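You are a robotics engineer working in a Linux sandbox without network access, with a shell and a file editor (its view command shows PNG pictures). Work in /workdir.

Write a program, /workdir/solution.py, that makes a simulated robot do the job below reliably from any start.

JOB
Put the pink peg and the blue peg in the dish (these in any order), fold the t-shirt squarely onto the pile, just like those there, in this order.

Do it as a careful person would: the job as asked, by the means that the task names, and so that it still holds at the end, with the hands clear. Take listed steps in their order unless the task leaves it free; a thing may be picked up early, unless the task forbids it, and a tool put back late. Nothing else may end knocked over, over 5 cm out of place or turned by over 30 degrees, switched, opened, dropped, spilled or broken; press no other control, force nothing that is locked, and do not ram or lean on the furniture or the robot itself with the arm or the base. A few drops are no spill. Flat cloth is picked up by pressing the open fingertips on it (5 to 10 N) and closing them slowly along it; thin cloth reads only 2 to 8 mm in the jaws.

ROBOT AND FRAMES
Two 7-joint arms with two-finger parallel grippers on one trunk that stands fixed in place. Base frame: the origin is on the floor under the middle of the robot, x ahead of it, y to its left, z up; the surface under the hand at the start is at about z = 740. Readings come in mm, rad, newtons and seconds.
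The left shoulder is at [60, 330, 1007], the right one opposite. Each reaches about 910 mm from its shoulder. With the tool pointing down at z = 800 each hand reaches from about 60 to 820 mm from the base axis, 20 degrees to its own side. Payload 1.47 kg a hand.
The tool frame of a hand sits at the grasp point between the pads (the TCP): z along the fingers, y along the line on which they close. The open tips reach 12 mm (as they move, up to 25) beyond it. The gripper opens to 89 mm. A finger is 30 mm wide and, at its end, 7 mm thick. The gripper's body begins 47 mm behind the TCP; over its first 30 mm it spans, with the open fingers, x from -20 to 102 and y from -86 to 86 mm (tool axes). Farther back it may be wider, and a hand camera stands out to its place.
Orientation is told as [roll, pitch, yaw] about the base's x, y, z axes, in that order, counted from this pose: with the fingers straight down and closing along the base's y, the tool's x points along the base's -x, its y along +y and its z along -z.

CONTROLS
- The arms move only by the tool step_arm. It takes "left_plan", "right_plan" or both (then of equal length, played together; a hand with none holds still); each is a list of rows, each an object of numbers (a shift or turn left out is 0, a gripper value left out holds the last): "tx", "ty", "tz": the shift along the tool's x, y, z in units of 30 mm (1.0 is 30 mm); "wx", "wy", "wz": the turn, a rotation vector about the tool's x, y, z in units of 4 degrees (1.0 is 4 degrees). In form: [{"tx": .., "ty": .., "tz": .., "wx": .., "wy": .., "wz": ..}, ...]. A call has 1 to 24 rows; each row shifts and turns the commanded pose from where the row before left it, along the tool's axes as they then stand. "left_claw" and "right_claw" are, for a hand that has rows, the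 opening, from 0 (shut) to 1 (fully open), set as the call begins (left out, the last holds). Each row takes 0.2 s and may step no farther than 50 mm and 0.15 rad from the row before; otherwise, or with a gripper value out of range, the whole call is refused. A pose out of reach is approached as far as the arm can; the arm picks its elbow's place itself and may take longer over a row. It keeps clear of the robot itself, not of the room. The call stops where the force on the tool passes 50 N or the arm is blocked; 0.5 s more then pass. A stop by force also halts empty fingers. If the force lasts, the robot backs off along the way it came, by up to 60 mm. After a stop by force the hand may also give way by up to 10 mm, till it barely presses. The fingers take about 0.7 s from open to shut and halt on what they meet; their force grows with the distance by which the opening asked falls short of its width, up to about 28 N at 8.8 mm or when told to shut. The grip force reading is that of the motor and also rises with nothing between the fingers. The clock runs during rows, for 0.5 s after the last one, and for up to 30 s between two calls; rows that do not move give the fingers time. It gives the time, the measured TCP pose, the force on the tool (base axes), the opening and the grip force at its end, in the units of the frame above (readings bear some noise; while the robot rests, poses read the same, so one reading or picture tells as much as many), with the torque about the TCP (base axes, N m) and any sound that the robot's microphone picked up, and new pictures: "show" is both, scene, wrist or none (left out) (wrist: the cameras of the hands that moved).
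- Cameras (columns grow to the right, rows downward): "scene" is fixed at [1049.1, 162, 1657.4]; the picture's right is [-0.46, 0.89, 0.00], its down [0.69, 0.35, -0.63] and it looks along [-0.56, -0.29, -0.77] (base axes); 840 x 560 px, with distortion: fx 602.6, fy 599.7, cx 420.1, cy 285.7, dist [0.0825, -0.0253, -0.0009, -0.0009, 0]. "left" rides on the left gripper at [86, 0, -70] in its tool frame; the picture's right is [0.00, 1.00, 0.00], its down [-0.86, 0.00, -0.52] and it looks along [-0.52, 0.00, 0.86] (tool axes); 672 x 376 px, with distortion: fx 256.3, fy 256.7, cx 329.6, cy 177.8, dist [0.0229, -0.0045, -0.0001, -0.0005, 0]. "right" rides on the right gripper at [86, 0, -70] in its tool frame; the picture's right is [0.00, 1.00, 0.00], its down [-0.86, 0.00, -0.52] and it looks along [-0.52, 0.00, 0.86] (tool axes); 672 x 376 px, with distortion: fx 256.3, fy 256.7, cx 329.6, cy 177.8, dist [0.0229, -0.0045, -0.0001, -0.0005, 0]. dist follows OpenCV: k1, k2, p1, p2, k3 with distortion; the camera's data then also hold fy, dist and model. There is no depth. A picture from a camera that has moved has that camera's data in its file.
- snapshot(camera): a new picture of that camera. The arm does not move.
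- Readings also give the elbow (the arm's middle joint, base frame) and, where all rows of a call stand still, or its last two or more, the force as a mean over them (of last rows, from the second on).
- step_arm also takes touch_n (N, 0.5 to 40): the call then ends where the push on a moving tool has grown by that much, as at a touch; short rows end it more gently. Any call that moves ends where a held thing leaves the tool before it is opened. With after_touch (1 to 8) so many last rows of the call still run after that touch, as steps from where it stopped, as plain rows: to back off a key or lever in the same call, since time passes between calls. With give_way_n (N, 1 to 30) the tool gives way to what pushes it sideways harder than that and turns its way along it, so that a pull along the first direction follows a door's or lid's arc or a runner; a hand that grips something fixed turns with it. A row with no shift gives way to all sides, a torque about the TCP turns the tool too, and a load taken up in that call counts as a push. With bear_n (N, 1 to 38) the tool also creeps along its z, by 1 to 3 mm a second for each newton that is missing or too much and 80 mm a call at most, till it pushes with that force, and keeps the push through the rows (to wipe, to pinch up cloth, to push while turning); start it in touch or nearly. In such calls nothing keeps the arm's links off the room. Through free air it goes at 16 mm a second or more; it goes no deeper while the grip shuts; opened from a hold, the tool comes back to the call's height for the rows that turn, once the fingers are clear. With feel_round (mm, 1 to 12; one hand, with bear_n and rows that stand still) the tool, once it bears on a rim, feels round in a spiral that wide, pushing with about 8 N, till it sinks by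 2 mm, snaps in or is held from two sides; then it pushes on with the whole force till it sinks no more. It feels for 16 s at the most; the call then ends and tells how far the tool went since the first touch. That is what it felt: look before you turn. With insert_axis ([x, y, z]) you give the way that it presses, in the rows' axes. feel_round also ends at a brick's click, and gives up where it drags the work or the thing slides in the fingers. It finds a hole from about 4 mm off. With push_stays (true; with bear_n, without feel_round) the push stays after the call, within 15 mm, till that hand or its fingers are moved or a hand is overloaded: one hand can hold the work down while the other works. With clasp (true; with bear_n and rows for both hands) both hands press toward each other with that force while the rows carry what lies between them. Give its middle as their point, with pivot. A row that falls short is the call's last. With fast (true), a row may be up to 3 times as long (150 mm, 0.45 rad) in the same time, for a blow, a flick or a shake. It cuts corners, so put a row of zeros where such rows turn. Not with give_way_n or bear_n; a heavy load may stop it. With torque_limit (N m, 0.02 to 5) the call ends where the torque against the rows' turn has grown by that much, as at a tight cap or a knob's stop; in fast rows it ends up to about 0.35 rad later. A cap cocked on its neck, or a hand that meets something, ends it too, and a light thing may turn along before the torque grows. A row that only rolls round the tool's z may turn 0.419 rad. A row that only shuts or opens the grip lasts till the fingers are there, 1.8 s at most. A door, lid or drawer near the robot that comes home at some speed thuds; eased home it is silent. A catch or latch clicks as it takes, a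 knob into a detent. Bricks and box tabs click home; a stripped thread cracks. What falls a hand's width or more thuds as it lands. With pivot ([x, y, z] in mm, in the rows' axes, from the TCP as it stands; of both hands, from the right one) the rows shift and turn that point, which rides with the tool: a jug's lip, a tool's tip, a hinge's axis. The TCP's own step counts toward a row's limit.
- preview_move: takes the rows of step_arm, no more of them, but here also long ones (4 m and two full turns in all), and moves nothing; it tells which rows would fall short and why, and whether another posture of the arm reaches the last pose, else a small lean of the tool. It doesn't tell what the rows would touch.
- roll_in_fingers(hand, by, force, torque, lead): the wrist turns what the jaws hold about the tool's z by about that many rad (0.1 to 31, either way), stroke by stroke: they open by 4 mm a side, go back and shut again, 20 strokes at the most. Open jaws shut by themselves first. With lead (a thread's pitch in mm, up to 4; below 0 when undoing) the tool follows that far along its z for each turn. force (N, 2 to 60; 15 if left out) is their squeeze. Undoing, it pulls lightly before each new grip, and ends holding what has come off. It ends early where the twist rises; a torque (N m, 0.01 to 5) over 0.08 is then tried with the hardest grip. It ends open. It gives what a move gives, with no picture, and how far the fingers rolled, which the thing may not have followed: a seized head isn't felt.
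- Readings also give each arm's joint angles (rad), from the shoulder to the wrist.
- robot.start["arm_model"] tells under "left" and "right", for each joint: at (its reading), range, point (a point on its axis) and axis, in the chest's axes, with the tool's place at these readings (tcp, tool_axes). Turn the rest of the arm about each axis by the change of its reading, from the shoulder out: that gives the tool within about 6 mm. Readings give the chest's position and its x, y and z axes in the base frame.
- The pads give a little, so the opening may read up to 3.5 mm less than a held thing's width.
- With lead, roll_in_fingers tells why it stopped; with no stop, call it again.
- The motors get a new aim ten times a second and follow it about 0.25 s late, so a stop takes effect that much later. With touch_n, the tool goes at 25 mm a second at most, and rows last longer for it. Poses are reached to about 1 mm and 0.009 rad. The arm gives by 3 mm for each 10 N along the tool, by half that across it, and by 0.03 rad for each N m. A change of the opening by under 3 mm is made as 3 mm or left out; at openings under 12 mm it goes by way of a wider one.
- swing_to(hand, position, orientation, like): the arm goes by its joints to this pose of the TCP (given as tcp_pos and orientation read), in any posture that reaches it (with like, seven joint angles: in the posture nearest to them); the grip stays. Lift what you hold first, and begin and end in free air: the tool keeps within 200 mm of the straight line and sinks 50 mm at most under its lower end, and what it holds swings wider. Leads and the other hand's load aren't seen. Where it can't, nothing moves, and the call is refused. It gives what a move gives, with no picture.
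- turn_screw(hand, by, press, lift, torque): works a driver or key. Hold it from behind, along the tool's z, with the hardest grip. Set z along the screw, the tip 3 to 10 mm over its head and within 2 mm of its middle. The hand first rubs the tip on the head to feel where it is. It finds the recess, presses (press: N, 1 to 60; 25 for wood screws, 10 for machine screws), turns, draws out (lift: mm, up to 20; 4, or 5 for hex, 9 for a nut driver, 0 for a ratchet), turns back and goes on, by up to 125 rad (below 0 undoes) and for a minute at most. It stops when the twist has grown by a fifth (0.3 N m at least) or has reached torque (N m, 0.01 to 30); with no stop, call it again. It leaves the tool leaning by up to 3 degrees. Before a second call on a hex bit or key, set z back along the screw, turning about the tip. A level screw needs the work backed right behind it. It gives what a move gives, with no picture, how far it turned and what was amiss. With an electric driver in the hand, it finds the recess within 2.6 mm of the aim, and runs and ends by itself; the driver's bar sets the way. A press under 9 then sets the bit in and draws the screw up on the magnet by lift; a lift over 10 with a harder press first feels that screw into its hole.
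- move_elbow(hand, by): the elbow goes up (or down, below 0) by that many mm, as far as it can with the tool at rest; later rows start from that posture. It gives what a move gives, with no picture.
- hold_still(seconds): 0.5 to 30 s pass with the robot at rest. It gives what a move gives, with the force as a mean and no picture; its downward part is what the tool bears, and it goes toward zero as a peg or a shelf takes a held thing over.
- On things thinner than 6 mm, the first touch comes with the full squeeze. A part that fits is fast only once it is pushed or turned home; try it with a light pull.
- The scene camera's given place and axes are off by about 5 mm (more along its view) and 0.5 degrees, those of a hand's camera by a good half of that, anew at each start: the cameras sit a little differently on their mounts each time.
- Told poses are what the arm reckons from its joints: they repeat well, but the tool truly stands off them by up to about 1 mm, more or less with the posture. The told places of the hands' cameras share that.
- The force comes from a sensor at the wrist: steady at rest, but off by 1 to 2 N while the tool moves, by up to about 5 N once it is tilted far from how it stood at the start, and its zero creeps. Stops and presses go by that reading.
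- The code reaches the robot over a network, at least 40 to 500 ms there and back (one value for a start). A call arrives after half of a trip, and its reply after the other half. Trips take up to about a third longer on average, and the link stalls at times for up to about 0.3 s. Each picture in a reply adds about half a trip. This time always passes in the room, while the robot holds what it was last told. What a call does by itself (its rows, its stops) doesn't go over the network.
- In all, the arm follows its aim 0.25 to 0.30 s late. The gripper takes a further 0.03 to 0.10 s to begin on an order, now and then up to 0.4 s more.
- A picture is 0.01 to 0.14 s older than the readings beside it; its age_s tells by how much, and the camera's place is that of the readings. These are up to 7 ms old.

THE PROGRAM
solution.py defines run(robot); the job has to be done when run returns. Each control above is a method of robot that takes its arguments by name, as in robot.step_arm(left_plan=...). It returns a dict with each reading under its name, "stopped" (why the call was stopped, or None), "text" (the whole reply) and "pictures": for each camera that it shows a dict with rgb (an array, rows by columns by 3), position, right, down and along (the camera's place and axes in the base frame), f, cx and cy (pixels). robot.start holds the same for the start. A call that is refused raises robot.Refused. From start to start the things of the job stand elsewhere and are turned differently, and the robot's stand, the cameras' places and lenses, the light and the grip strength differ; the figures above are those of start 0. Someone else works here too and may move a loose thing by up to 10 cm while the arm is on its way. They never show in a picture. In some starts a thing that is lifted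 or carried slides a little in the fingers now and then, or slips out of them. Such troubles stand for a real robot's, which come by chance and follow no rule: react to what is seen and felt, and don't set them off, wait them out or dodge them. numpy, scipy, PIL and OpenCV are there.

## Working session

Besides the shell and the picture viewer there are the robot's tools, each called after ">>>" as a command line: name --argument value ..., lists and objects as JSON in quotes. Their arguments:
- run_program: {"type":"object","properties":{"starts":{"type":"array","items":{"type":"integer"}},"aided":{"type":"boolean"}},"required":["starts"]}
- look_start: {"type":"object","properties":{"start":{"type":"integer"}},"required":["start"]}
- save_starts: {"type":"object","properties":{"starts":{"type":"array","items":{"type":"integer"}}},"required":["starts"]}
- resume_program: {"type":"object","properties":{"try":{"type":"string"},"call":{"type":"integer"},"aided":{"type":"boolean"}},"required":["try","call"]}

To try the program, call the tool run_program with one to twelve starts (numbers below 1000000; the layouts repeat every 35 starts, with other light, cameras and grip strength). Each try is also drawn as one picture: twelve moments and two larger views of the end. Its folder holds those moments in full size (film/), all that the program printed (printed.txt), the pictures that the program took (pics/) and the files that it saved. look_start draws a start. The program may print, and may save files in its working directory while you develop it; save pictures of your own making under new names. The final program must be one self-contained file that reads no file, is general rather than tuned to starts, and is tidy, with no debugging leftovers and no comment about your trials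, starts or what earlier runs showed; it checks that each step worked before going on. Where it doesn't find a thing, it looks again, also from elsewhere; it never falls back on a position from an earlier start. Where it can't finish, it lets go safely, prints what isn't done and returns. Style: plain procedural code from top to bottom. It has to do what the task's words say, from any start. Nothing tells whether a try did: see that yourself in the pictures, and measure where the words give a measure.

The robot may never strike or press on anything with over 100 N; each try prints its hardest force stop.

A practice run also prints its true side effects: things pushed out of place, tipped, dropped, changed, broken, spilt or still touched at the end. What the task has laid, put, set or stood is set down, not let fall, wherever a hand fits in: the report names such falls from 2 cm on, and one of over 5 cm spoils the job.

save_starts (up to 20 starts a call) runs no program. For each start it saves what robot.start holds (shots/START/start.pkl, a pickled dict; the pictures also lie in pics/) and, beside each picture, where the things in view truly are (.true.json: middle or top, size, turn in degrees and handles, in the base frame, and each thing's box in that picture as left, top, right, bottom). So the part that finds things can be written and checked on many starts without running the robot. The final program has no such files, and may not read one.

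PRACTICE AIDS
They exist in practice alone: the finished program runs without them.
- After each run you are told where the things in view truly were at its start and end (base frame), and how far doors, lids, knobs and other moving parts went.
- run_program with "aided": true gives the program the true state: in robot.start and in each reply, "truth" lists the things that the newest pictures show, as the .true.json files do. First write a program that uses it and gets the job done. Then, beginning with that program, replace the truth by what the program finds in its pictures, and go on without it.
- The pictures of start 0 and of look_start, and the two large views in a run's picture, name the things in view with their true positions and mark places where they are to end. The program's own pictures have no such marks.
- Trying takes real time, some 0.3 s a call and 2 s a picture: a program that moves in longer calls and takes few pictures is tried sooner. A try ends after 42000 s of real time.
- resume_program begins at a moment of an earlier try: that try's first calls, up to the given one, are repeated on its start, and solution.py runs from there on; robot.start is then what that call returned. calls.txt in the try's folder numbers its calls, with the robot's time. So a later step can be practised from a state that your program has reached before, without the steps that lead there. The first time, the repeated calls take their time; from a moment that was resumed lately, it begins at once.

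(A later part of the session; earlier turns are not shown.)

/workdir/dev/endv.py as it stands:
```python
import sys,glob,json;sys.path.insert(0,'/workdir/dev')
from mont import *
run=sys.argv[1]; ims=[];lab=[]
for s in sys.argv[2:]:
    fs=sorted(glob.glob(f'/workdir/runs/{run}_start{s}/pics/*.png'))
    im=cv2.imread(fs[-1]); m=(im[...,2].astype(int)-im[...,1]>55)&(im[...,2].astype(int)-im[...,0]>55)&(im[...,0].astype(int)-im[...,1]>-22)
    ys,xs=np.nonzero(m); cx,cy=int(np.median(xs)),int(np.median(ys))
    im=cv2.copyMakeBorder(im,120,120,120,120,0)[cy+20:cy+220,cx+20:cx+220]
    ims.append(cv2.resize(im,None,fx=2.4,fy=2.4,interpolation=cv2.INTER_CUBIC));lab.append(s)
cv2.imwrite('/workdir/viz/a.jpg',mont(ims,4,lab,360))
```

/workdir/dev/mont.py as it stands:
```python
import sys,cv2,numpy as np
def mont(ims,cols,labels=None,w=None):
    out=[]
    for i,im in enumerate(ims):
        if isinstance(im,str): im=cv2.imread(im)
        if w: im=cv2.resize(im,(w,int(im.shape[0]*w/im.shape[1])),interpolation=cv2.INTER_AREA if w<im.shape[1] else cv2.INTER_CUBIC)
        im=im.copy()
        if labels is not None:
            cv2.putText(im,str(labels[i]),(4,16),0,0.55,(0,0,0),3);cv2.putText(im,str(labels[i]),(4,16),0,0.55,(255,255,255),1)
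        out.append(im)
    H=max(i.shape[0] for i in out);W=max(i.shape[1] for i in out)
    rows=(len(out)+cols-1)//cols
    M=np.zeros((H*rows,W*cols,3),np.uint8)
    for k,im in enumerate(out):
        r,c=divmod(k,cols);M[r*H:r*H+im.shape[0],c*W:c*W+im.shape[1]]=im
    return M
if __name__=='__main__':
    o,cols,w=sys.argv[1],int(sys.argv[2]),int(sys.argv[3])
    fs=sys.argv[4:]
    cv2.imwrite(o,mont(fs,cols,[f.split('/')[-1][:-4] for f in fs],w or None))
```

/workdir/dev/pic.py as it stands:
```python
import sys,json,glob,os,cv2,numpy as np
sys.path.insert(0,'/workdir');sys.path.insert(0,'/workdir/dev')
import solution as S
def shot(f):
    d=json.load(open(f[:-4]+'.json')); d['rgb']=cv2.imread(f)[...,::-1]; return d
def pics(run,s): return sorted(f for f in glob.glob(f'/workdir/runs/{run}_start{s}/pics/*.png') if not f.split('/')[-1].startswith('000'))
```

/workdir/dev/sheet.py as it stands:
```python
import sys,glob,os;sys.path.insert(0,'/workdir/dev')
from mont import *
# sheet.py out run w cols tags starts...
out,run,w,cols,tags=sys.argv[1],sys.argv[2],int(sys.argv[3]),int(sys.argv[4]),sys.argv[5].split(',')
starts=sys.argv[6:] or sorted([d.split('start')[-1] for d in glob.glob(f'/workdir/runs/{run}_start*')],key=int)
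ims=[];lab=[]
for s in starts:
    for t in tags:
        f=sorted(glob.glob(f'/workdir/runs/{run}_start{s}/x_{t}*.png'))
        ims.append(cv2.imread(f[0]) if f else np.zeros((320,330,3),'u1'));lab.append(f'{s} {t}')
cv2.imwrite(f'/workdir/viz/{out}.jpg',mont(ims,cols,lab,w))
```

>>> run_program --starts '[701,710,722,738,746,762,776,785,798,822,826,838]' --aided true

```text
start 701: the program ran to its end; ended at 313 s after 186 calls; force stops 0; side effects: none; picture: runs/016_start701/film.png
truly, at the start (base frame, mm): pink peg middle [412.0, 266.0, 754.0], turned 39.0 degrees; line dish top [581.0, 273.0, 744.0], turned -75.0 degrees; blue peg middle [368.0, 321.0, 754.0], turned 39.0 degrees; red t-shirt middle [793.0, -503.0, 772.0], its own corners (two of the hem, then the upper outer ends) [[718.0, -529.0, 741.0], [785.0, -501.0, 741.0], [867.0, -585.0, 741.0], [719.0, -444.0, 741.0]], the middle of its top edge [879.0, -502.0, 745.0], 21% lying open; wooden mat middle [390.0, 294.0, 743.0], turned 39.0 degrees; folded yellow t-shirt middle [385.0, -436.0, 771.0], turned -87.0 degrees; folded blue t-shirt middle [397.0, -431.0, 750.0], turned -89.0 degrees; dish middle [581.0, 273.0, 760.0], turned -75.0 degrees
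truly, at the end (base frame, mm): pink peg middle [568.0, 266.0, 752.0], turned -76.0 degrees; line dish top [582.0, 273.0, 744.0], turned -75.0 degrees; blue peg middle [597.0, 274.0, 752.0], turned -78.0 degrees; red t-shirt middle [372.0, -436.0, 797.0], its own corners (two of the hem, then the upper outer ends) [[446.0, -401.0, 788.0], [442.0, -466.0, 792.0], [377.0, -445.0, 807.0], [371.0, -421.0, 800.0]], the middle of its top edge [490.0, -428.0, 783.0], 28% lying open; folded yellow t-shirt middle [385.0, -436.0, 771.0], turned -87.0 degrees; folded blue t-shirt middle [397.0, -431.0, 750.0], turned -89.0 degrees

start 710: the program ran to its end; ended at 354 s after 186 calls; force stops 0; side effects: none; picture: runs/016_start710/film.png
truly, at the start (base frame, mm): pink peg middle [299.0, 188.0, 754.0], turned -61.0 degrees; line dish top [531.0, 236.0, 744.0], turned -104.0 degrees; blue peg middle [360.0, 222.0, 754.0], turned -61.0 degrees; red t-shirt middle [706.0, -523.0, 772.0], its own corners (two of the hem, then the upper outer ends) [[628.0, -509.0, 741.0], [701.0, -518.0, 741.0], [731.0, -631.0, 741.0], [672.0, -436.0, 741.0]], the middle of its top edge [782.0, -566.0, 745.0], 21% lying open; folded yellow t-shirt middle [387.0, -454.0, 771.0], turned -108.0 degrees; folded blue t-shirt middle [396.0, -453.0, 750.0], turned -110.0 degrees; wooden mat middle [329.0, 205.0, 743.0], turned -61.0 degrees; dish middle [531.0, 236.0, 760.0], turned -104.0 degrees
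truly, at the end (base frame, mm): pink peg middle [511.0, 243.0, 752.0], turned 75.0 degrees; line dish top [528.0, 237.0, 744.0], turned -104.0 degrees; blue peg middle [538.0, 235.0, 752.0], turned 73.0 degrees; red t-shirt middle [384.0, -455.0, 797.0], its own corners (two of the hem, then the upper outer ends) [[462.0, -453.0, 790.0], [437.0, -521.0, 791.0], [392.0, -524.0, 801.0], [398.0, -426.0, 803.0]], the middle of its top edge [494.0, -506.0, 777.0], 28% lying open; folded yellow t-shirt middle [387.0, -454.0, 771.0], turned -108.0 degrees; folded blue t-shirt middle [396.0, -453.0, 750.0], turned -110.0 degrees

start 722: the program ran to its end; ended at 323 s after 186 calls; force stops 0; side effects: none; picture: runs/016_start722/film.png
truly, at the start (base frame, mm): pink peg middle [380.0, 180.0, 754.0], turned 92.0 degrees; line dish top [520.0, 275.0, 744.0], turned -97.0 degrees; blue peg middle [310.0, 178.0, 754.0], turned 92.0 degrees; red t-shirt middle [733.0, -543.0, 772.0], its own corners (two of the hem, then the upper outer ends) [[656.0, -524.0, 741.0], [727.0, -537.0, 741.0], [751.0, -651.0, 741.0], [703.0, -453.0, 741.0]], the middle of its top edge [806.0, -589.0, 745.0], 21% lying open; wooden mat middle [345.0, 179.0, 743.0], turned 92.0 degrees; dish middle [520.0, 275.0, 760.0], turned -97.0 degrees; folded yellow t-shirt middle [350.0, -433.0, 771.0], turned -77.0 degrees; folded blue t-shirt middle [361.0, -421.0, 750.0], turned -80.0 degrees
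truly, at the end (base frame, mm): pink peg middle [503.0, 280.0, 752.0], turned -98.0 degrees; line dish top [520.0, 275.0, 744.0], turned -97.0 degrees; blue peg middle [532.0, 272.0, 752.0], turned 83.0 degrees; red t-shirt middle [329.0, -438.0, 798.0], its own corners (two of the hem, then the upper outer ends) [[388.0, -402.0, 785.0], [405.0, -449.0, 795.0], [356.0, -466.0, 799.0], [316.0, -404.0, 807.0]], the middle of its top edge [447.0, -414.0, 783.0], 27% lying open; folded yellow t-shirt middle [350.0, -433.0, 771.0], turned -77.0 degrees; folded blue t-shirt middle [361.0, -421.0, 750.0], turned -80.0 degrees

start 738: the program ran to its end; ended at 339 s after 186 calls; force stops 0; side effects: none; picture: runs/016_start738/film.png
truly, at the start (base frame, mm): pink peg middle [293.0, 204.0, 754.0], turned -101.0 degrees; line dish top [533.0, 175.0, 744.0], turned -61.0 degrees; blue peg middle [361.0, 191.0, 754.0], turned -101.0 degrees; red t-shirt middle [682.0, -564.0, 772.0], its own corners (two of the hem, then the upper outer ends) [[611.0, -598.0, 741.0], [675.0, -563.0, 741.0], [766.0, -637.0, 741.0], [603.0, -514.0, 741.0]], the middle of its top edge [769.0, -553.0, 745.0], 20% lying open; dish middle [533.0, 175.0, 760.0], turned -61.0 degrees; wooden mat middle [327.0, 198.0, 743.0], turned -101.0 degrees; folded yellow t-shirt middle [384.0, -492.0, 771.0], turned -95.0 degrees; folded blue t-shirt middle [394.0, -494.0, 750.0], turned -98.0 degrees
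truly, at the end (base frame, mm): pink peg middle [520.0, 165.0, 752.0], turned -62.0 degrees; line dish top [533.0, 175.0, 744.0], turned -61.0 degrees; blue peg middle [545.0, 180.0, 752.0], turned -62.0 degrees; red t-shirt middle [369.0, -493.0, 799.0], its own corners (two of the hem, then the upper outer ends) [[458.0, -480.0, 789.0], [434.0, -522.0, 790.0], [372.0, -559.0, 797.0], [372.0, -459.0, 793.0]], the middle of its top edge [488.0, -502.0, 792.0], 26% lying open; folded yellow t-shirt middle [384.0, -492.0, 771.0], turned -95.0 degrees; folded blue t-shirt middle [394.0, -494.0, 750.0], turned -98.0 degrees

start 746: the program ran to its end; ended at 400 s after 240 calls; force stops 0; side effects: none; picture: runs/016_start746/film.png
truly, at the start (base frame, mm): pink peg middle [279.0, 207.0, 754.0], turned -103.0 degrees; line dish top [527.0, 271.0, 744.0], turned -80.0 degrees; blue peg middle [348.0, 192.0, 754.0], turned -103.0 degrees; red t-shirt middle [694.0, -474.0, 772.0], its own corners (two of the hem, then the upper outer ends) [[615.0, -484.0, 741.0], [687.0, -471.0, 741.0], [749.0, -570.0, 741.0], [634.0, -401.0, 741.0]], the middle of its top edge [779.0, -492.0, 745.0], 20% lying open; folded yellow t-shirt middle [330.0, -396.0, 771.0], turned -92.0 degrees; wooden mat middle [314.0, 200.0, 743.0], turned -103.0 degrees; folded blue t-shirt middle [340.0, -395.0, 750.0], turned -95.0 degrees; dish middle [527.0, 271.0, 760.0], turned -80.0 degrees
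truly, at the end (base frame, mm): pink peg middle [514.0, 267.0, 752.0], turned -80.0 degrees; line dish top [527.0, 271.0, 744.0], turned -80.0 degrees; blue peg middle [544.0, 272.0, 752.0], turned -80.0 degrees; red t-shirt middle [310.0, -397.0, 800.0], its own corners (two of the hem, then the upper outer ends) [[368.0, -383.0, 784.0], [376.0, -431.0, 786.0], [341.0, -446.0, 804.0], [330.0, -355.0, 809.0]], the middle of its top edge [435.0, -400.0, 783.0], 27% lying open; folded yellow t-shirt middle [330.0, -396.0, 771.0], turned -92.0 degrees; folded blue t-shirt middle [340.0, -395.0, 750.0], turned -95.0 degrees

start 762: the program ran to its end; ended at 310 s after 175 calls; force stops 0; side effects: none; picture: runs/016_start762/film.png
truly, at the start (base frame, mm): pink peg middle [310.0, 332.0, 754.0], turned -44.0 degrees; line dish top [511.0, 389.0, 744.0], turned -93.0 degrees; blue peg middle [359.0, 382.0, 754.0], turned -44.0 degrees; red t-shirt middle [633.0, -376.0, 772.0], its own corners (two of the hem, then the upper outer ends) [[554.0, -377.0, 741.0], [627.0, -372.0, 741.0], [679.0, -476.0, 741.0], [582.0, -297.0, 741.0]], the middle of its top edge [716.0, -402.0, 745.0], 20% lying open; wooden mat middle [334.0, 357.0, 743.0], turned -44.0 degrees; folded yellow t-shirt middle [349.0, -295.0, 771.0], turned -97.0 degrees; dish middle [511.0, 389.0, 760.0], turned -93.0 degrees; folded blue t-shirt middle [359.0, -298.0, 750.0], turned -99.0 degrees
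truly, at the end (base frame, mm): pink peg middle [497.0, 391.0, 752.0], turned 88.0 degrees; line dish top [512.0, 389.0, 744.0], turned -93.0 degrees; blue peg middle [525.0, 392.0, 752.0], turned 85.0 degrees; red t-shirt middle [333.0, -290.0, 796.0], its own corners (two of the hem, then the upper outer ends) [[420.0, -232.0, 785.0], [408.0, -371.0, 797.0], [345.0, -318.0, 793.0], [343.0, -274.0, 796.0]], the middle of its top edge [447.0, -311.0, 783.0], 28% lying open; dish middle [512.0, 389.0, 760.0], turned -93.0 degrees; wooden mat middle [335.0, 358.0, 743.0], turned -44.0 degrees

start 776: the program ran to its end; ended at 358 s after 188 calls; force stops 0; side effects: none; picture: runs/016_start776/film.png
truly, at the start (base frame, mm): pink peg middle [324.0, 598.0, 754.0], turned -108.0 degrees; line dish top [539.0, 518.0, 744.0], turned -101.0 degrees; blue peg middle [390.0, 576.0, 754.0], turned -108.0 degrees; red t-shirt middle [697.0, -201.0, 772.0], its own corners (two of the hem, then the upper outer ends) [[618.0, -194.0, 741.0], [691.0, -197.0, 741.0], [732.0, -306.0, 741.0], [655.0, -117.0, 741.0]], the middle of its top edge [777.0, -236.0, 745.0], 21% lying open; folded yellow t-shirt middle [396.0, -110.0, 771.0], turned -86.0 degrees; folded blue t-shirt middle [408.0, -103.0, 750.0], turned -89.0 degrees; wooden mat middle [357.0, 587.0, 743.0], turned -108.0 degrees; dish middle [539.0, 518.0, 760.0], turned -101.0 degrees
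truly, at the end (base frame, mm): pink peg middle [523.0, 523.0, 752.0], turned -101.0 degrees; line dish top [538.0, 518.0, 744.0], turned -101.0 degrees; blue peg middle [553.0, 518.0, 752.0], turned -101.0 degrees; red t-shirt middle [378.0, -106.0, 796.0], its own corners (two of the hem, then the upper outer ends) [[442.0, -51.0, 786.0], [447.0, -120.0, 791.0], [391.0, -129.0, 791.0], [398.0, -77.0, 795.0]], the middle of its top edge [498.0, -110.0, 783.0], 28% lying open; wooden mat middle [357.0, 587.0, 743.0], turned -108.0 degrees; dish middle [538.0, 518.0, 760.0], turned -101.0 degrees

start 785: the program ran to its end; ended at 322 s after 189 calls; force stops 0; side effects: none; picture: runs/016_start785/film.png
truly, at the start (base frame, mm): pink peg middle [383.0, 315.0, 754.0], turned 3.0 degrees; line dish top [565.0, 262.0, 744.0], turned -111.0 degrees; blue peg middle [380.0, 385.0, 754.0], turned 3.0 degrees; red t-shirt middle [755.0, -431.0, 772.0], its own corners (two of the hem, then the upper outer ends) [[676.0, -436.0, 741.0], [748.0, -428.0, 741.0], [804.0, -530.0, 741.0], [701.0, -354.0, 741.0]], the middle of its top edge [839.0, -454.0, 745.0], 20% lying open; dish middle [565.0, 262.0, 760.0], turned -111.0 degrees; wooden mat middle [382.0, 350.0, 743.0], turned 3.0 degrees; folded yellow t-shirt middle [454.0, -320.0, 771.0], turned -59.0 degrees; folded blue t-shirt middle [459.0, -315.0, 750.0], turned -62.0 degrees
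truly, at the end (base frame, mm): pink peg middle [547.0, 271.0, 752.0], turned 69.0 degrees; line dish top [563.0, 263.0, 744.0], turned -111.0 degrees; blue peg middle [575.0, 261.0, 752.0], turned 68.0 degrees; red t-shirt middle [442.0, -329.0, 797.0], its own corners (two of the hem, then the upper outer ends) [[480.0, -249.0, 791.0], [531.0, -307.0, 792.0], [474.0, -335.0, 791.0], [427.0, -305.0, 796.0]], the middle of its top edge [548.0, -274.0, 783.0], 27% lying open; wooden mat middle [382.0, 350.0, 743.0], turned 3.0 degrees; folded yellow t-shirt middle [454.0, -320.0, 771.0], turned -59.0 degrees

start 798: the program ran to its end; ended at 394 s after 188 calls; force stops 0; side effects: none; picture: runs/016_start798/film.png
truly, at the start (base frame, mm): pink peg middle [332.0, 333.0, 754.0], turned 79.0 degrees; line dish top [494.0, 419.0, 744.0], turned -98.0 degrees; blue peg middle [263.0, 347.0, 754.0], turned 79.0 degrees; red t-shirt middle [716.0, -403.0, 772.0], its own corners (two of the hem, then the upper outer ends) [[637.0, -396.0, 741.0], [710.0, -398.0, 741.0], [751.0, -508.0, 741.0], [673.0, -319.0, 741.0]], the middle of its top edge [796.0, -437.0, 745.0], 21% lying open; wooden mat middle [298.0, 340.0, 743.0], turned 79.0 degrees; folded yellow t-shirt middle [334.0, -330.0, 771.0], turned -94.0 degrees; dish middle [494.0, 419.0, 760.0], turned -98.0 degrees; folded blue t-shirt middle [344.0, -331.0, 750.0], turned -97.0 degrees
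truly, at the end (base frame, mm): pink peg middle [476.0, 423.0, 752.0], turned 82.0 degrees; line dish top [491.0, 419.0, 744.0], turned -97.0 degrees; blue peg middle [502.0, 421.0, 752.0], turned 83.0 degrees; red t-shirt middle [316.0, -331.0, 797.0], its own corners (two of the hem, then the upper outer ends) [[408.0, -291.0, 792.0], [373.0, -373.0, 795.0], [347.0, -390.0, 806.0], [336.0, -292.0, 798.0]], the middle of its top edge [434.0, -351.0, 783.0], 28% lying open; dish middle [491.0, 419.0, 760.0], turned -97.0 degrees; folded yellow t-shirt middle [334.0, -330.0, 771.0], turned -94.0 degrees; folded blue t-shirt middle [344.0, -331.0, 750.0], turned -97.0 degrees

start 822: the program ran to its end; ended at 377 s after 221 calls; force stops 0; side effects: none; picture: runs/016_start822/film.png
truly, at the start (base frame, mm): pink peg middle [335.0, 261.0, 754.0], turned 120.0 degrees; line dish top [546.0, 217.0, 744.0], turned -64.0 degrees; blue peg middle [274.0, 227.0, 754.0], turned 120.0 degrees; red t-shirt middle [722.0, -566.0, 772.0], its own corners (two of the hem, then the upper outer ends) [[647.0, -541.0, 741.0], [718.0, -560.0, 741.0], [731.0, -676.0, 741.0], [700.0, -474.0, 741.0]], the middle of its top edge [792.0, -619.0, 745.0], 20% lying open; dish middle [546.0, 217.0, 760.0], turned -64.0 degrees; wooden mat middle [305.0, 244.0, 743.0], turned 120.0 degrees; folded yellow t-shirt middle [336.0, -476.0, 771.0], turned -94.0 degrees; folded blue t-shirt middle [346.0, -477.0, 750.0], turned -97.0 degrees
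truly, at the end (base frame, mm): pink peg middle [531.0, 209.0, 752.0], turned 116.0 degrees; line dish top [544.0, 216.0, 744.0], turned -64.0 degrees; blue peg middle [274.0, 227.0, 754.0], turned 120.0 degrees; red t-shirt middle [322.0, -478.0, 797.0], its own corners (two of the hem, then the upper outer ends) [[412.0, -430.0, 787.0], [390.0, -513.0, 793.0], [347.0, -537.0, 805.0], [340.0, -457.0, 794.0]], the middle of its top edge [439.0, -490.0, 783.0], 28% lying open; folded yellow t-shirt middle [336.0, -476.0, 771.0], turned -94.0 degrees; folded blue t-shirt middle [346.0, -477.0, 750.0], turned -97.0 degrees
Not done: the blue peg is not in the dish.

start 826: the program ran to its end; ended at 322 s after 190 calls; force stops 0; side effects: none; picture: runs/016_start826/film.png
truly, at the start (base frame, mm): pink peg middle [329.0, 339.0, 754.0], turned -96.0 degrees; line dish top [551.0, 272.0, 744.0], turned -68.0 degrees; blue peg middle [398.0, 331.0, 754.0], turned -96.0 degrees; red t-shirt middle [685.0, -410.0, 772.0], its own corners (two of the hem, then the upper outer ends) [[606.0, -407.0, 741.0], [679.0, -405.0, 741.0], [725.0, -513.0, 741.0], [638.0, -328.0, 741.0]], the middle of its top edge [766.0, -440.0, 745.0], 20% lying open; folded yellow t-shirt middle [453.0, -343.0, 771.0], turned -96.0 degrees; dish middle [551.0, 272.0, 760.0], turned -68.0 degrees; wooden mat middle [363.0, 335.0, 743.0], turned -96.0 degrees; folded blue t-shirt middle [463.0, -346.0, 750.0], turned -99.0 degrees
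truly, at the end (base frame, mm): pink peg middle [528.0, 260.0, 752.0], turned 112.0 degrees; line dish top [546.0, 270.0, 744.0], turned -68.0 degrees; blue peg middle [556.0, 272.0, 752.0], turned 113.0 degrees; red t-shirt middle [444.0, -329.0, 796.0], its own corners (two of the hem, then the upper outer ends) [[541.0, -281.0, 792.0], [508.0, -368.0, 792.0], [475.0, -378.0, 797.0], [443.0, -295.0, 794.0]], the middle of its top edge [565.0, -329.0, 783.0], 28% lying open; folded yellow t-shirt middle [453.0, -343.0, 771.0], turned -96.0 degrees; folded blue t-shirt middle [463.0, -346.0, 750.0], turned -99.0 degrees; wooden mat middle [363.0, 335.0, 743.0], turned -96.0 degrees

start 838: the program ran to its end; ended at 306 s after 188 calls; force stops 0; side effects: none; picture: runs/016_start838/film.png
truly, at the start (base frame, mm): pink peg middle [279.0, 323.0, 754.0], turned -116.0 degrees; line dish top [490.0, 335.0, 744.0], turned -95.0 degrees; blue peg middle [342.0, 293.0, 754.0], turned -116.0 degrees; red t-shirt middle [730.0, -404.0, 772.0], its own corners (two of the hem, then the upper outer ends) [[654.0, -425.0, 741.0], [723.0, -402.0, 741.0], [799.0, -490.0, 741.0], [660.0, -340.0, 741.0]], the middle of its top edge [817.0, -408.0, 745.0], 20% lying open; folded yellow t-shirt middle [375.0, -276.0, 771.0], turned -110.0 degrees; folded blue t-shirt middle [384.0, -272.0, 750.0], turned -113.0 degrees; dish middle [490.0, 335.0, 760.0], turned -95.0 degrees; wooden mat middle [311.0, 308.0, 743.0], turned -116.0 degrees
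truly, at the end (base frame, mm): pink peg middle [478.0, 337.0, 752.0], turned -95.0 degrees; line dish top [493.0, 334.0, 744.0], turned -95.0 degrees; blue peg middle [509.0, 334.0, 752.0], turned -95.0 degrees; red t-shirt middle [363.0, -276.0, 796.0], its own corners (two of the hem, then the upper outer ends) [[452.0, -272.0, 786.0], [418.0, -342.0, 787.0], [361.0, -320.0, 791.0], [389.0, -256.0, 802.0]], the middle of its top edge [472.0, -323.0, 783.0], 29% lying open; dish middle [493.0, 334.0, 760.0], turned -95.0 degrees
```

```bash
cd /workdir; rm -f viz/a.jpg; python dev/endv.py 016 701 710 722 738 746 762 776 785 798 822 826 838; python dev/widen.py 016; for s in 701 710 722 738 746 762 776 785 798 822 826 838; do echo -n "$s "; grep END runs/016_start$s/log.txt | cut -c1-200; done
```

```text
016 701 R  88  90  88  87  81  71 ->  86  91  88  88 | L  86  89  87  85  85  82 ->  88  93  92  91 | collar    1   -1 len 234
016 710 R  70  71  69  69  59  45 ->  70  73  70  69 | L 104 104 104 104 103 108 -> 109 111 110 107 | collar  -17  -22 len 227
016 722 R  80  83  82  78  75  66 ->  81  87  87  86 | L  89  94  95  92  90  82 ->  83  91  91  93 | collar   -6   -2 len 236
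016 738 R  88  90  89  86  76  54 ->  80  88  86  78 | L  93  86  81  82  86  87 ->  84  86  86  90 | collar    3   -5 len 224
016 746 R  82  82  82  78  68  55 ->  84  89  88  89 | L  87  90  88  88  68  68 ->  81  87  83  84 | collar   -4    0 len 235
016 762 R  85  89  90  88  90  84 ->  83  83  80  80 | L  81  84  86  86  80  82 ->  93 115 104  93 | collar    2   -8 len 229
016 776 R  73  73  76  74  67  59 ->  79  79  77  75 | L  98 101 100 101  94  86 -> 105 109 103 101 | collar  -13   -9 len 234
016 785 R  81  82  80  76  71  57 ->  81  82  81  76 | L  96  96  93  91  99 107 ->  97 102 102  96 | collar   -7  -13 len 231
016 798 R  82  82  80  77  70  59 ->  80  79  76  71 | L  95  97  96  90  82  81 -> 101 104 103 104 | collar   -7  -16 len 239
016 822 R  84  87  86  87  81  72 ->  80  84  84  77 | L  97  86  85  86  92 101 -> 100 104  99  92 | collar    0   -8 len 233
016 826 R  90  95  94  90  76  59 -> 103 105 103 100 | L  87  88  85  84  76  86 ->  85  85  81  69 | collar    3   24 len 230
016 838 R  94  99  99  93  81  67 ->  89  90  85  77 | L  89  87  84  80  74  76 ->  98 102 101  99 | collar    6   -8 len 229
701 END [-116.6, -93.1] [120.3, 93.6] [-91, -90, -89, -89, -92, -91, -91, -90] [91, 91, 90, 93, 92, 92, 91, 88] 823.0 [385.0, -436.0, 771.0] -87.0
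710 END [-107.3, -96.8] [121.7, 90.7] [-91, -92, -93, -93, -94, -96, -96, -94] [85, 85, 89, 88, 90, 89, 89, 90] 819.0 [387.0, -454.0, 771.0] -108.0
722 END [-117.4, -91.4] [120.3, 92.9] [-88, -87, -90, -89, -91, -90, -89, -86] [91, 92, 89, 90, 89, 90, 88, 83] 823.0 [350.0, -433.0, 771.0] -77.0
738 END [-113.2, -94.1] [112.5, 88.8] [-85, -87, -91, -92, -92, -93, -89, -87] [85, 82, 80, 84, 82, 81, 85, 82] 825.0 [384.0, -492.0, 771.0] -95.0
746 END [-118.5, -89.6] [118.5, 87.3] [-89, -89, -88, -88, -87, -89, -88, -86] [86, 85, 85, 85, 86, 86, 87, 83] 823.0 [330.0, -396.0, 771.0] -92.0
762 END [-118.7, -95.0] [111.7, 109.9] [-88, -90, -88, -89, -89, -92, -94, -93] [85, 93, 95, 99, 103, 109, 105, 87] 820.0 [349.0, -295.0, 771.0] -97.0
776 END [-119.1, -90.1] [118.4, 101.1] [-83, -85, -86, -86, -86, -87, -89, -89] [93, 95, 93, 96, 98, 100, 101, 99] 824.0 [396.0, -110.0, 771.0] -86.0
785 END [-116.9, -96.9] [116.2, 91.7] [-88, -93, -93, -96, -96, -95, -96, -96] [84, 85, 89, 90, 91, 91, 89, 86] 827.0 [454.0, -320.0, 771.0] -59.0
798 END [-124.2, -97.9] [117.5, 90.2] [-87, -90, -93, -94, -95, -95, -96, -97] [88, 89, 86, 88, 87, 88, 89, 88] 820.0 [334.0, -330.0, 771.0] -94.0
822 END [-117.4, -95.8] [118.4, 96.9] [-85, -88, -91, -94, -95, -92, -93, -90] [84, 89, 90, 91, 94, 95, 96, 93] 822.0 [336.0, -476.0, 771.0] -94.0
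826 END [-112.8, -85.6] [118.5, 112.4] [-75, -77, -80, -80, -81, -81, -85, -82] [93, 100, 106, 108, 109, 111, 110, 110] 826.0 [453.0, -343.0, 771.0] -96.0
838 END [-116.4, -99.6] [114.0, 95.2] [-85, -88, -92, -94, -96, -98, -98, -98] [90, 93, 94, 94, 94, 94, 94, 92] 819.0 [380.0, -280.0, 771.0] -112.0
```

View /workdir/viz/a.jpg

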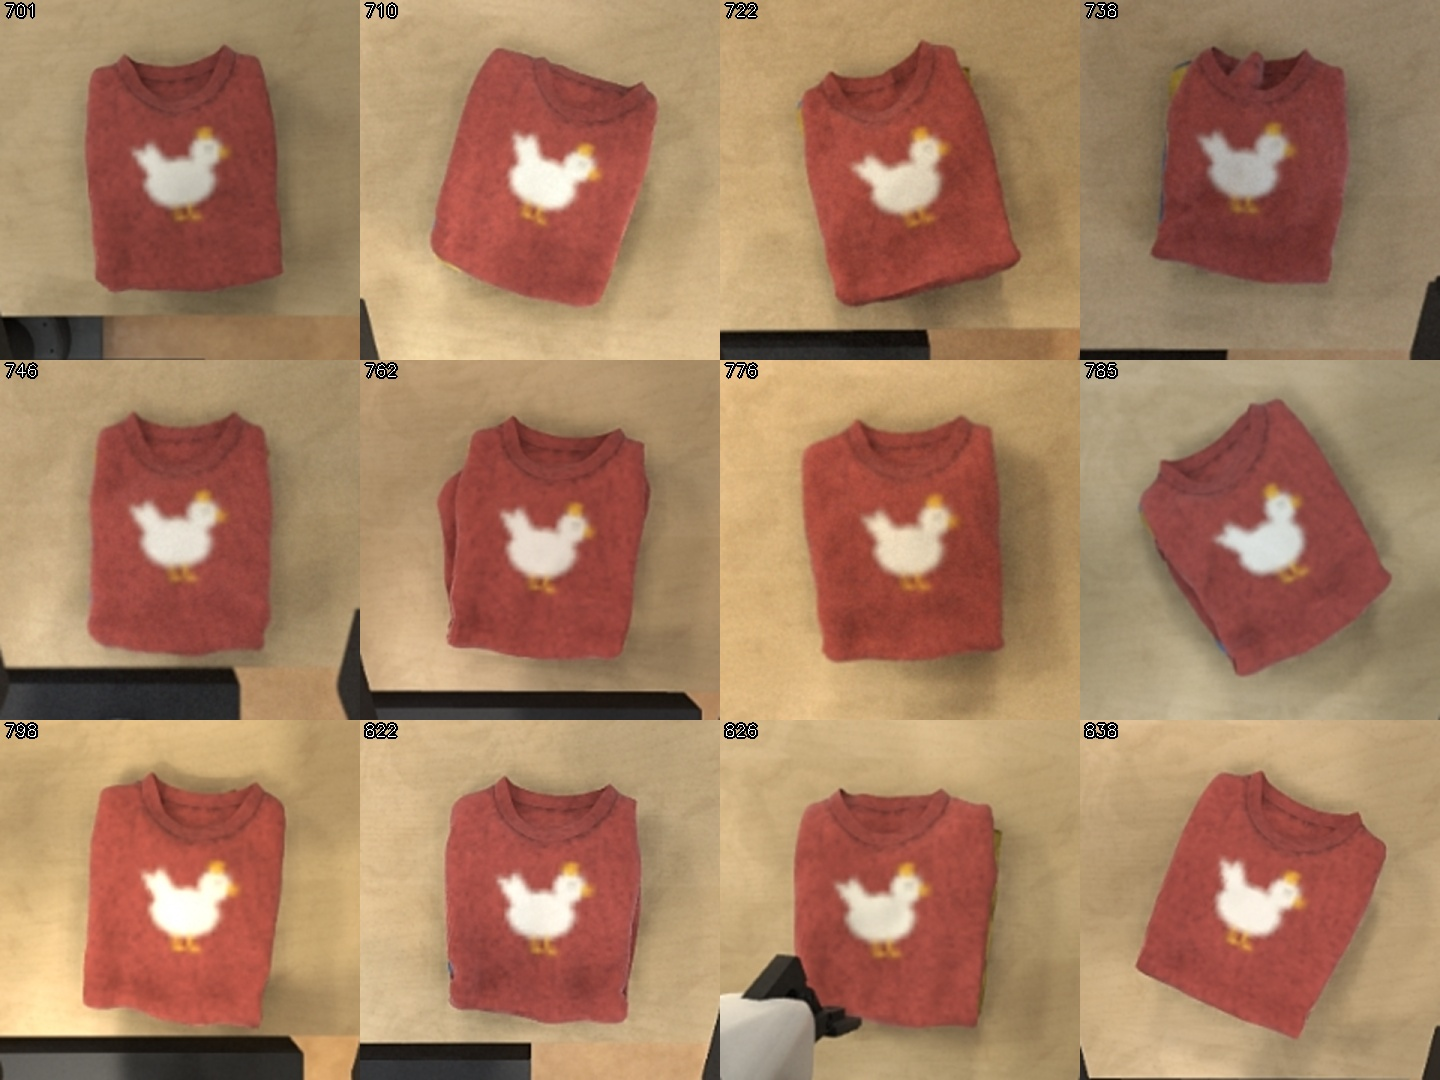

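```bash
cd /workdir && sed -n 1,85p runs/016_start822/log.txt | cut -c1-170; ls runs/016_start822/pics | head -40
```

```text
#1 swin t=3.6 real=5  
#2 swin t=7.2 real=5  
#3 snap t=7.2 real=2  PIC
#4 snap t=7.2 real=1  PIC
#5 step t=9.2 real=2 l [415, 400, 1220, 0, 31, 0] F[0.1, 0.1, -0.3] w35.1  
#6 swin t=10.8 real=2  
#7 snap t=10.8 real=1  PIC
PEG pink [334.9, 259.1] 119.7 105.2 19.6 [335.0, 261.0, 754.0] 120.0
#8 step t=12.5 real=2 l [336, 259, 795, -60, 0, 0] F[-0.1, 0.2, 0.0] w35.1  
#9 step t=14.5 real=4 l [335, 259, 771, -60, 0, 0] F[-0.8, 0.7, 1.8] w35.1 stopped in row 7 (left hand): the force on the tool changed by as much as was asked; the comman
#10 step t=15.5 real=2 l [334, 259, 773, -60, 0, 0] F[-0.4, 0.5, 0.1] w35.1  
#11 step t=16.8 real=3 l [335, 259, 773, -60, 0, 0] F[-0.1, 0.4, 0.2] w15.9  
#12 step t=18.1 real=3 l [335, 259, 883, -60, 0, 0] F[-0.3, 0.2, 0.0] w15.9  
#13 step t=20.0 real=5 l [546, 215, 934, -64, 0, 0] F[-0.2, 0.3, -0.4] w15.9  
#14 snap t=20.0 real=1  PIC
DISH [546.0, 214.0] 116.6 152.3 91.4 [546.0, 217.0, 760.0] -64.0
#15 step t=21.9 real=4 l [534, 207, 815, -63, 0, 0] F[-0.1, 0.0, -0.1] w15.9  
#16 step t=24.7 real=6 l [533, 208, 774, -64, 0, 0] F[-0.4, 0.3, 0.5] w15.9 stopped in row 11 (left hand): the force on the tool changed by as much as was asked; the comm
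#17 step t=25.8 real=3 l [533, 208, 773, -64, 0, 0] F[-0.1, 0.1, -0.2] w24.8  
#18 step t=27.1 real=2 l [533, 209, 884, -64, 0, 0] F[-0.2, 0.1, -0.2] w24.8  
#19 swin t=29.4 real=3  
#20 step t=30.9 real=2 l [480, 215, 1220, 0, 31, 0] F[-0.2, 0.3, -0.5] w88.8  
#21 snap t=30.9 real=2  PIC
#22 snap t=30.9 real=1  PIC
#23 snap t=30.9 real=1  PIC
#24 snap t=30.9 real=1  PIC
#25 step t=33.5 real=2 l [480, 215, 1220, 0, 31, 0] F[-0.1, 0.3, -0.3] w35.5  
#26 swin t=35.4 real=3  
#27 snap t=35.4 real=2  PIC
#28 swin t=37.2 real=2  
#29 snap t=37.2 real=2  PIC
#30 swin t=39.0 real=2  
#31 snap t=39.0 real=1  PIC
#32 swin t=40.9 real=3  
#33 snap t=40.9 real=1  PIC
#34 swin t=43.2 real=3  
#35 step t=44.5 real=3 l [479, 213, 1220, 0, 31, 0] F[-0.1, 0.2, -0.3] w88.8  
#36 snap t=44.5 real=1  PIC
#37 snap t=44.5 real=1  PIC
#38 step t=46.5 real=2 l [479, 213, 1220, 0, 31, 0] F[-0.2, -0.1, -0.3] w35.5  
#39 swin t=48.6 real=3  
#40 snap t=48.6 real=2  PIC
#41 swin t=50.4 real=3  
#42 snap t=50.4 real=1  PIC
#43 swin t=52.2 real=3  
#44 snap t=52.2 real=1  PIC
#45 swin t=55.0 real=5  
#46 snap t=55.0 real=2  PIC
#47 swin t=57.7 real=4  
#48 step t=59.4 real=3 l [480, 213, 1220, 0, 31, 0] F[-0.1, -0.1, -0.4] w88.8  
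#49 snap t=59.4 real=1  PIC
#50 snap t=59.4 real=1  PIC
#51 step t=61.5 real=3 l [480, 213, 1220, 0, 31, 0] F[-0.1, 0.0, -0.4] w34.8  
#52 swin t=63.5 real=4  
#53 snap t=63.5 real=1  PIC
#54 swin t=66.2 real=8  
#55 snap t=66.2 real=1  PIC
#56 swin t=69.0 real=4  
#57 snap t=69.0 real=1  PIC
#58 swin t=71.8 real=4  
#59 snap t=71.8 real=1  PIC
#60 swin t=75.1 real=7  
#61 step t=77.2 real=5 l [479, 213, 1220, 0, 31, 0] F[-0.3, 0.4, -0.1] w88.4  
#62 snap t=77.2 real=1  PIC
#63 snap t=77.2 real=1  PIC
#64 step t=79.6 real=4 l [479, 213, 1220, 0, 31, 0] F[-0.1, 0.4, -0.1] w35.1  
#65 swin t=81.5 real=3  
#66 snap t=81.5 real=2  PIC
#67 swin t=84.2 real=5  
#68 snap t=84.2 real=1  PIC
#69 swin t=87.0 real=4  
#70 snap t=87.0 real=2  PIC
#71 swin t=89.8 real=4  
#72 snap t=89.8 real=1  PIC
#73 swin t=92.3 real=5  
#74 step t=93.6 real=3 l [480, 212, 1221, 0, 31, 0] F[-0.2, 0.4, -0.3] w88.8  
#75 snap t=93.6 real=1  PIC
#76 snap t=93.6 real=1  PIC
#77 step t=95.6 real=2 l [480, 212, 1220, 0, 31, 0] F[-0.1, 0.6, -0.4] w34.8  
#78 swin t=97.5 real=4  
#79 snap t=97.5 real=2  PIC
#80 swin t=100.3 real=4  
#81 snap t=100.3 real=1  PIC
#82 swin t=103.1 real=5  
#83 snap t=103.1 real=1  PIC
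000_left.json
000_left.png
000_right.json
000_right.png
000_scene.json
000_scene.png
004_left.json
004_left.png
005_left.json
005_left.png
008_left.json
008_left.png
017_left.json
017_left.png
026_left.json
026_left.png
027_left.json
027_left.png
028_left.json
028_left.png
029_left.json
029_left.png
032_left.json
032_left.png
035_left.json
035_left.png
037_left.json
037_left.png
039_left.json
039_left.png
043_left.json
043_left.png
044_left.json
044_left.png
048_left.json
048_left.png
050_left.json
050_left.png
052_left.json
052_left.png
```

```bash
cd /workdir && rm -f viz/a.jpg; python dev/sheet.py a 016 260 7 flat,sider2,sider3,sidel2,sidel3,fold,pile 710 738 762 826 776
```

```text
(no output)
```

View /workdir/viz/a.jpg

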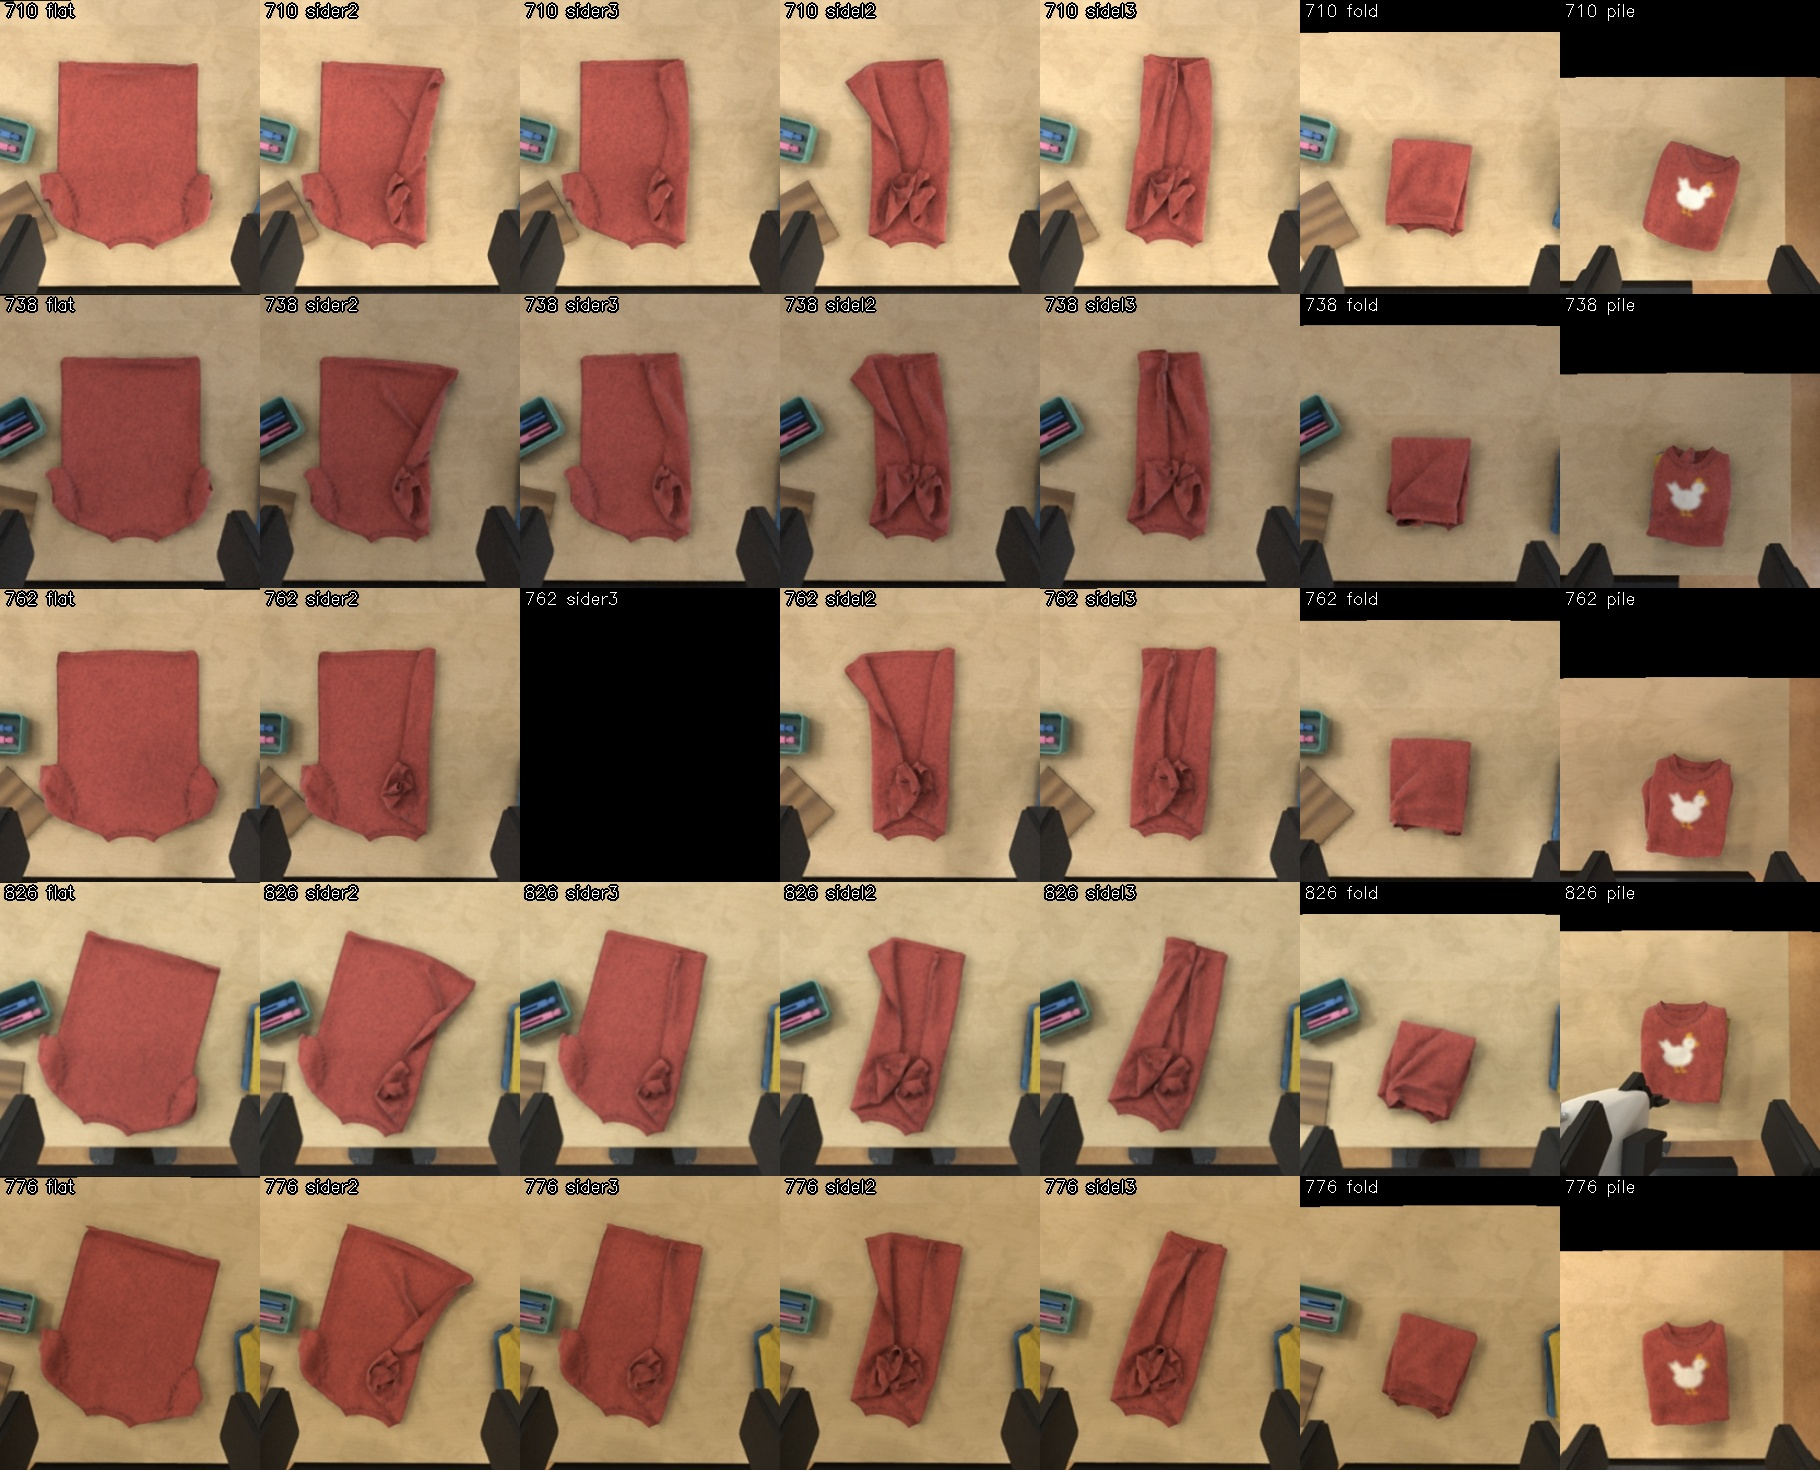

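```bash
cd /workdir && rm -f viz/a.jpg; python dev/sheet.py a 016 260 7 flat,sider2,sider3,sidel2,sidel3,fold,pile 701 722 785 798 746 822 838; grep -H -E "REFUSED|SHORT" runs/016_*/log.txt | cut -c1-250; tail -22 runs/016_start826/log.txt | cut -c1-250
```

```text
runs/016_start826/log.txt:REFUSED left [400.0, 680.0, 1020.0, 45.0, 0.0, 0.0] it found no way there; nothing moved
PACKET [485.0, 9.8] -19.6 211.1 [175.3, 184.7, 183.4, 181.5, 168.2] PILE [452.1, -339.2] -4.6 [453.0, -343.0, 771.0] -96.0
#172 swin t=286.3 real=7  
#173 swin t=289.6 real=6  
#174 step t=291.8 real=4 l [507, 46, 811, 70, -6, -17] F[0.4, -0.2, -0.1] w44.4 r [486, -36, 810, -110, 6, 17] F[0.3, -0.2, -0.1] w44.0  
#175 step t=294.4 real=49 l [507, 47, 774, 70, -6, -17] F[0.6, 0.1, 2.7] w44.4 stopped in row 10 (left hand): the force on the tool changed by as much as was asked; the commanded  
#176 step t=296.9 real=71 r [487, -36, 776, -110, 6, 17] F[0.4, -0.4, 1.7] w44.0 stopped in row 10 (right hand): the force on the tool changed by as much as was asked; the commanded 
#177 step t=297.8 real=29 l [507, 47, 774, 70, -6, -17] F[0.7, -0.2, 3.5] w44.4 r [487, -36, 774, -110, 6, 17] F[0.2, -0.5, 4.2] w44.0  
#178 step t=299.0 real=48 l [508, 46, 776, 70, -6, -17] F[0.6, 0.1, 7.4] w6.0 r [487, -35, 776, -109, 6, 17] F[0.4, 0.1, 4.9] w5.6  
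#179 step t=301.6 real=88 l [427, 76, 1065, 71, -6, -17] F[0.7, -0.2, -1.1] w5.6 r [399, -4, 1066, -109, 6, 17] F[0.4, -0.4, -0.7] w5.2  
#180 step t=305.5 real=121 l [573, -300, 1053, 85, 16, -39] F[0.7, -0.5, -0.6] w5.2 r [572, -392, 1054, -95, 2, 18] F[-0.2, -0.3, 0.1] w5.2  
#181 snap t=305.5 real=10  PIC
#182 step t=309.2 real=122 l [369, -289, 829, 85, -1, -18] F[0.8, -0.3, 0.6] w5.2 r [361, -375, 828, -94, 1, 18] F[0.9, -0.1, 0.7] w5.2  
#183 step t=310.6 real=43 l [369, -290, 828, 85, -1, -18] F[0.6, -0.3, -0.2] w44.4 r [362, -375, 829, -94, 1, 18] F[0.1, 0.1, -0.1] w44.0  
#184 step t=312.3 real=30 l [343, -287, 948, 86, -1, -18] F[0.7, -0.3, 0.4] w44.4 r [335, -373, 948, -94, 1, 18] F[0.2, -0.1, 0.1] w44.4  
REFUSED left [400.0, 680.0, 1020.0, 45.0, 0.0, 0.0] it found no way there; nothing moved
#185 swin t=314.7 real=6  
#186 step t=315.9 real=3 r [387, -339, 1140, 0, 31, 0] F[0.5, -0.4, -0.3] w88.8  
#187 snap t=315.9 real=1  PIC
LOOK pile 12 [[541, -281, 792], [508, -368, 792], [475, -378, 797], [443, -295, 794]] [565, -329, 783] 0.3 826.0
END [-112.8, -85.6] [118.5, 112.4] [-75, -77, -80, -80, -81, -81, -85, -82] [93, 100, 106, 108, 109, 111, 110, 110] 826.0 [453.0, -343.0, 771.0] -96.0
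#188 swin t=319.9 real=7  
#189 swin t=321.8 real=4  
```

View /workdir/viz/a.jpg

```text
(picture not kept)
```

```bash
cd /workdir && rm -f viz/a.jpg; python dev/sidev.py 016 701 710 722 738 746 762 776 785 798 822 826 838; cat dev/sidev.py; ls runs/016_start701 runs/016_start701/film
```

```text
import sys,glob;sys.path.insert(0,'/workdir/dev')
from mont import *
run=sys.argv[1]; ims=[];lab=[]
for s in sys.argv[2:]:
    im=cv2.imread(sorted(glob.glob(f'/workdir/runs/{run}_start{s}/film/*.png'))[-1]); I=im.astype(int)
    m=((I[...,2]-I[...,1]>55)&(I[...,2]-I[...,0]>55)&(I[...,0]-I[...,1]>-15)).astype('u1')
    m[:im.shape[0]//6]=0
    n,l,st,ce=cv2.connectedComponentsWithStats(cv2.morphologyEx(m,cv2.MORPH_CLOSE,np.ones((5,5)))); k=1+st[1:,4].argmax(); cx,cy=map(int,ce[k])
    r=im.shape[1]//11
    im=cv2.copyMakeBorder(im,r,r,r,r,0)[cy:cy+2*r,cx:cx+2*r]
    ims.append(cv2.resize(im,(400,400),interpolation=cv2.INTER_CUBIC));lab.append(s)
cv2.imwrite('/workdir/viz/a.jpg',mont(ims,4,lab,400))
runs/016_start701:
calls.txt
film
film.png
log.txt
pics
printed.txt
solution.py
x_F_03.png
x_drag_02.png
x_flat_04.png
x_fold_11.png
x_heap_01.png
x_held_05.png
x_held_08.png
x_pile_12.png
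x_sidel2_09.png
x_sidel3_10.png
x_sider2_06.png
x_sider3_07.png
y_hang.png

runs/016_start701/film:
00_0s.png
01_17s.png
02_40s.png
03_60s.png
04_86s.png
05_102s.png
06_132s.png
07_156s.png
08_200s.png
09_235s.png
10_295s.png
11_313s.png
```

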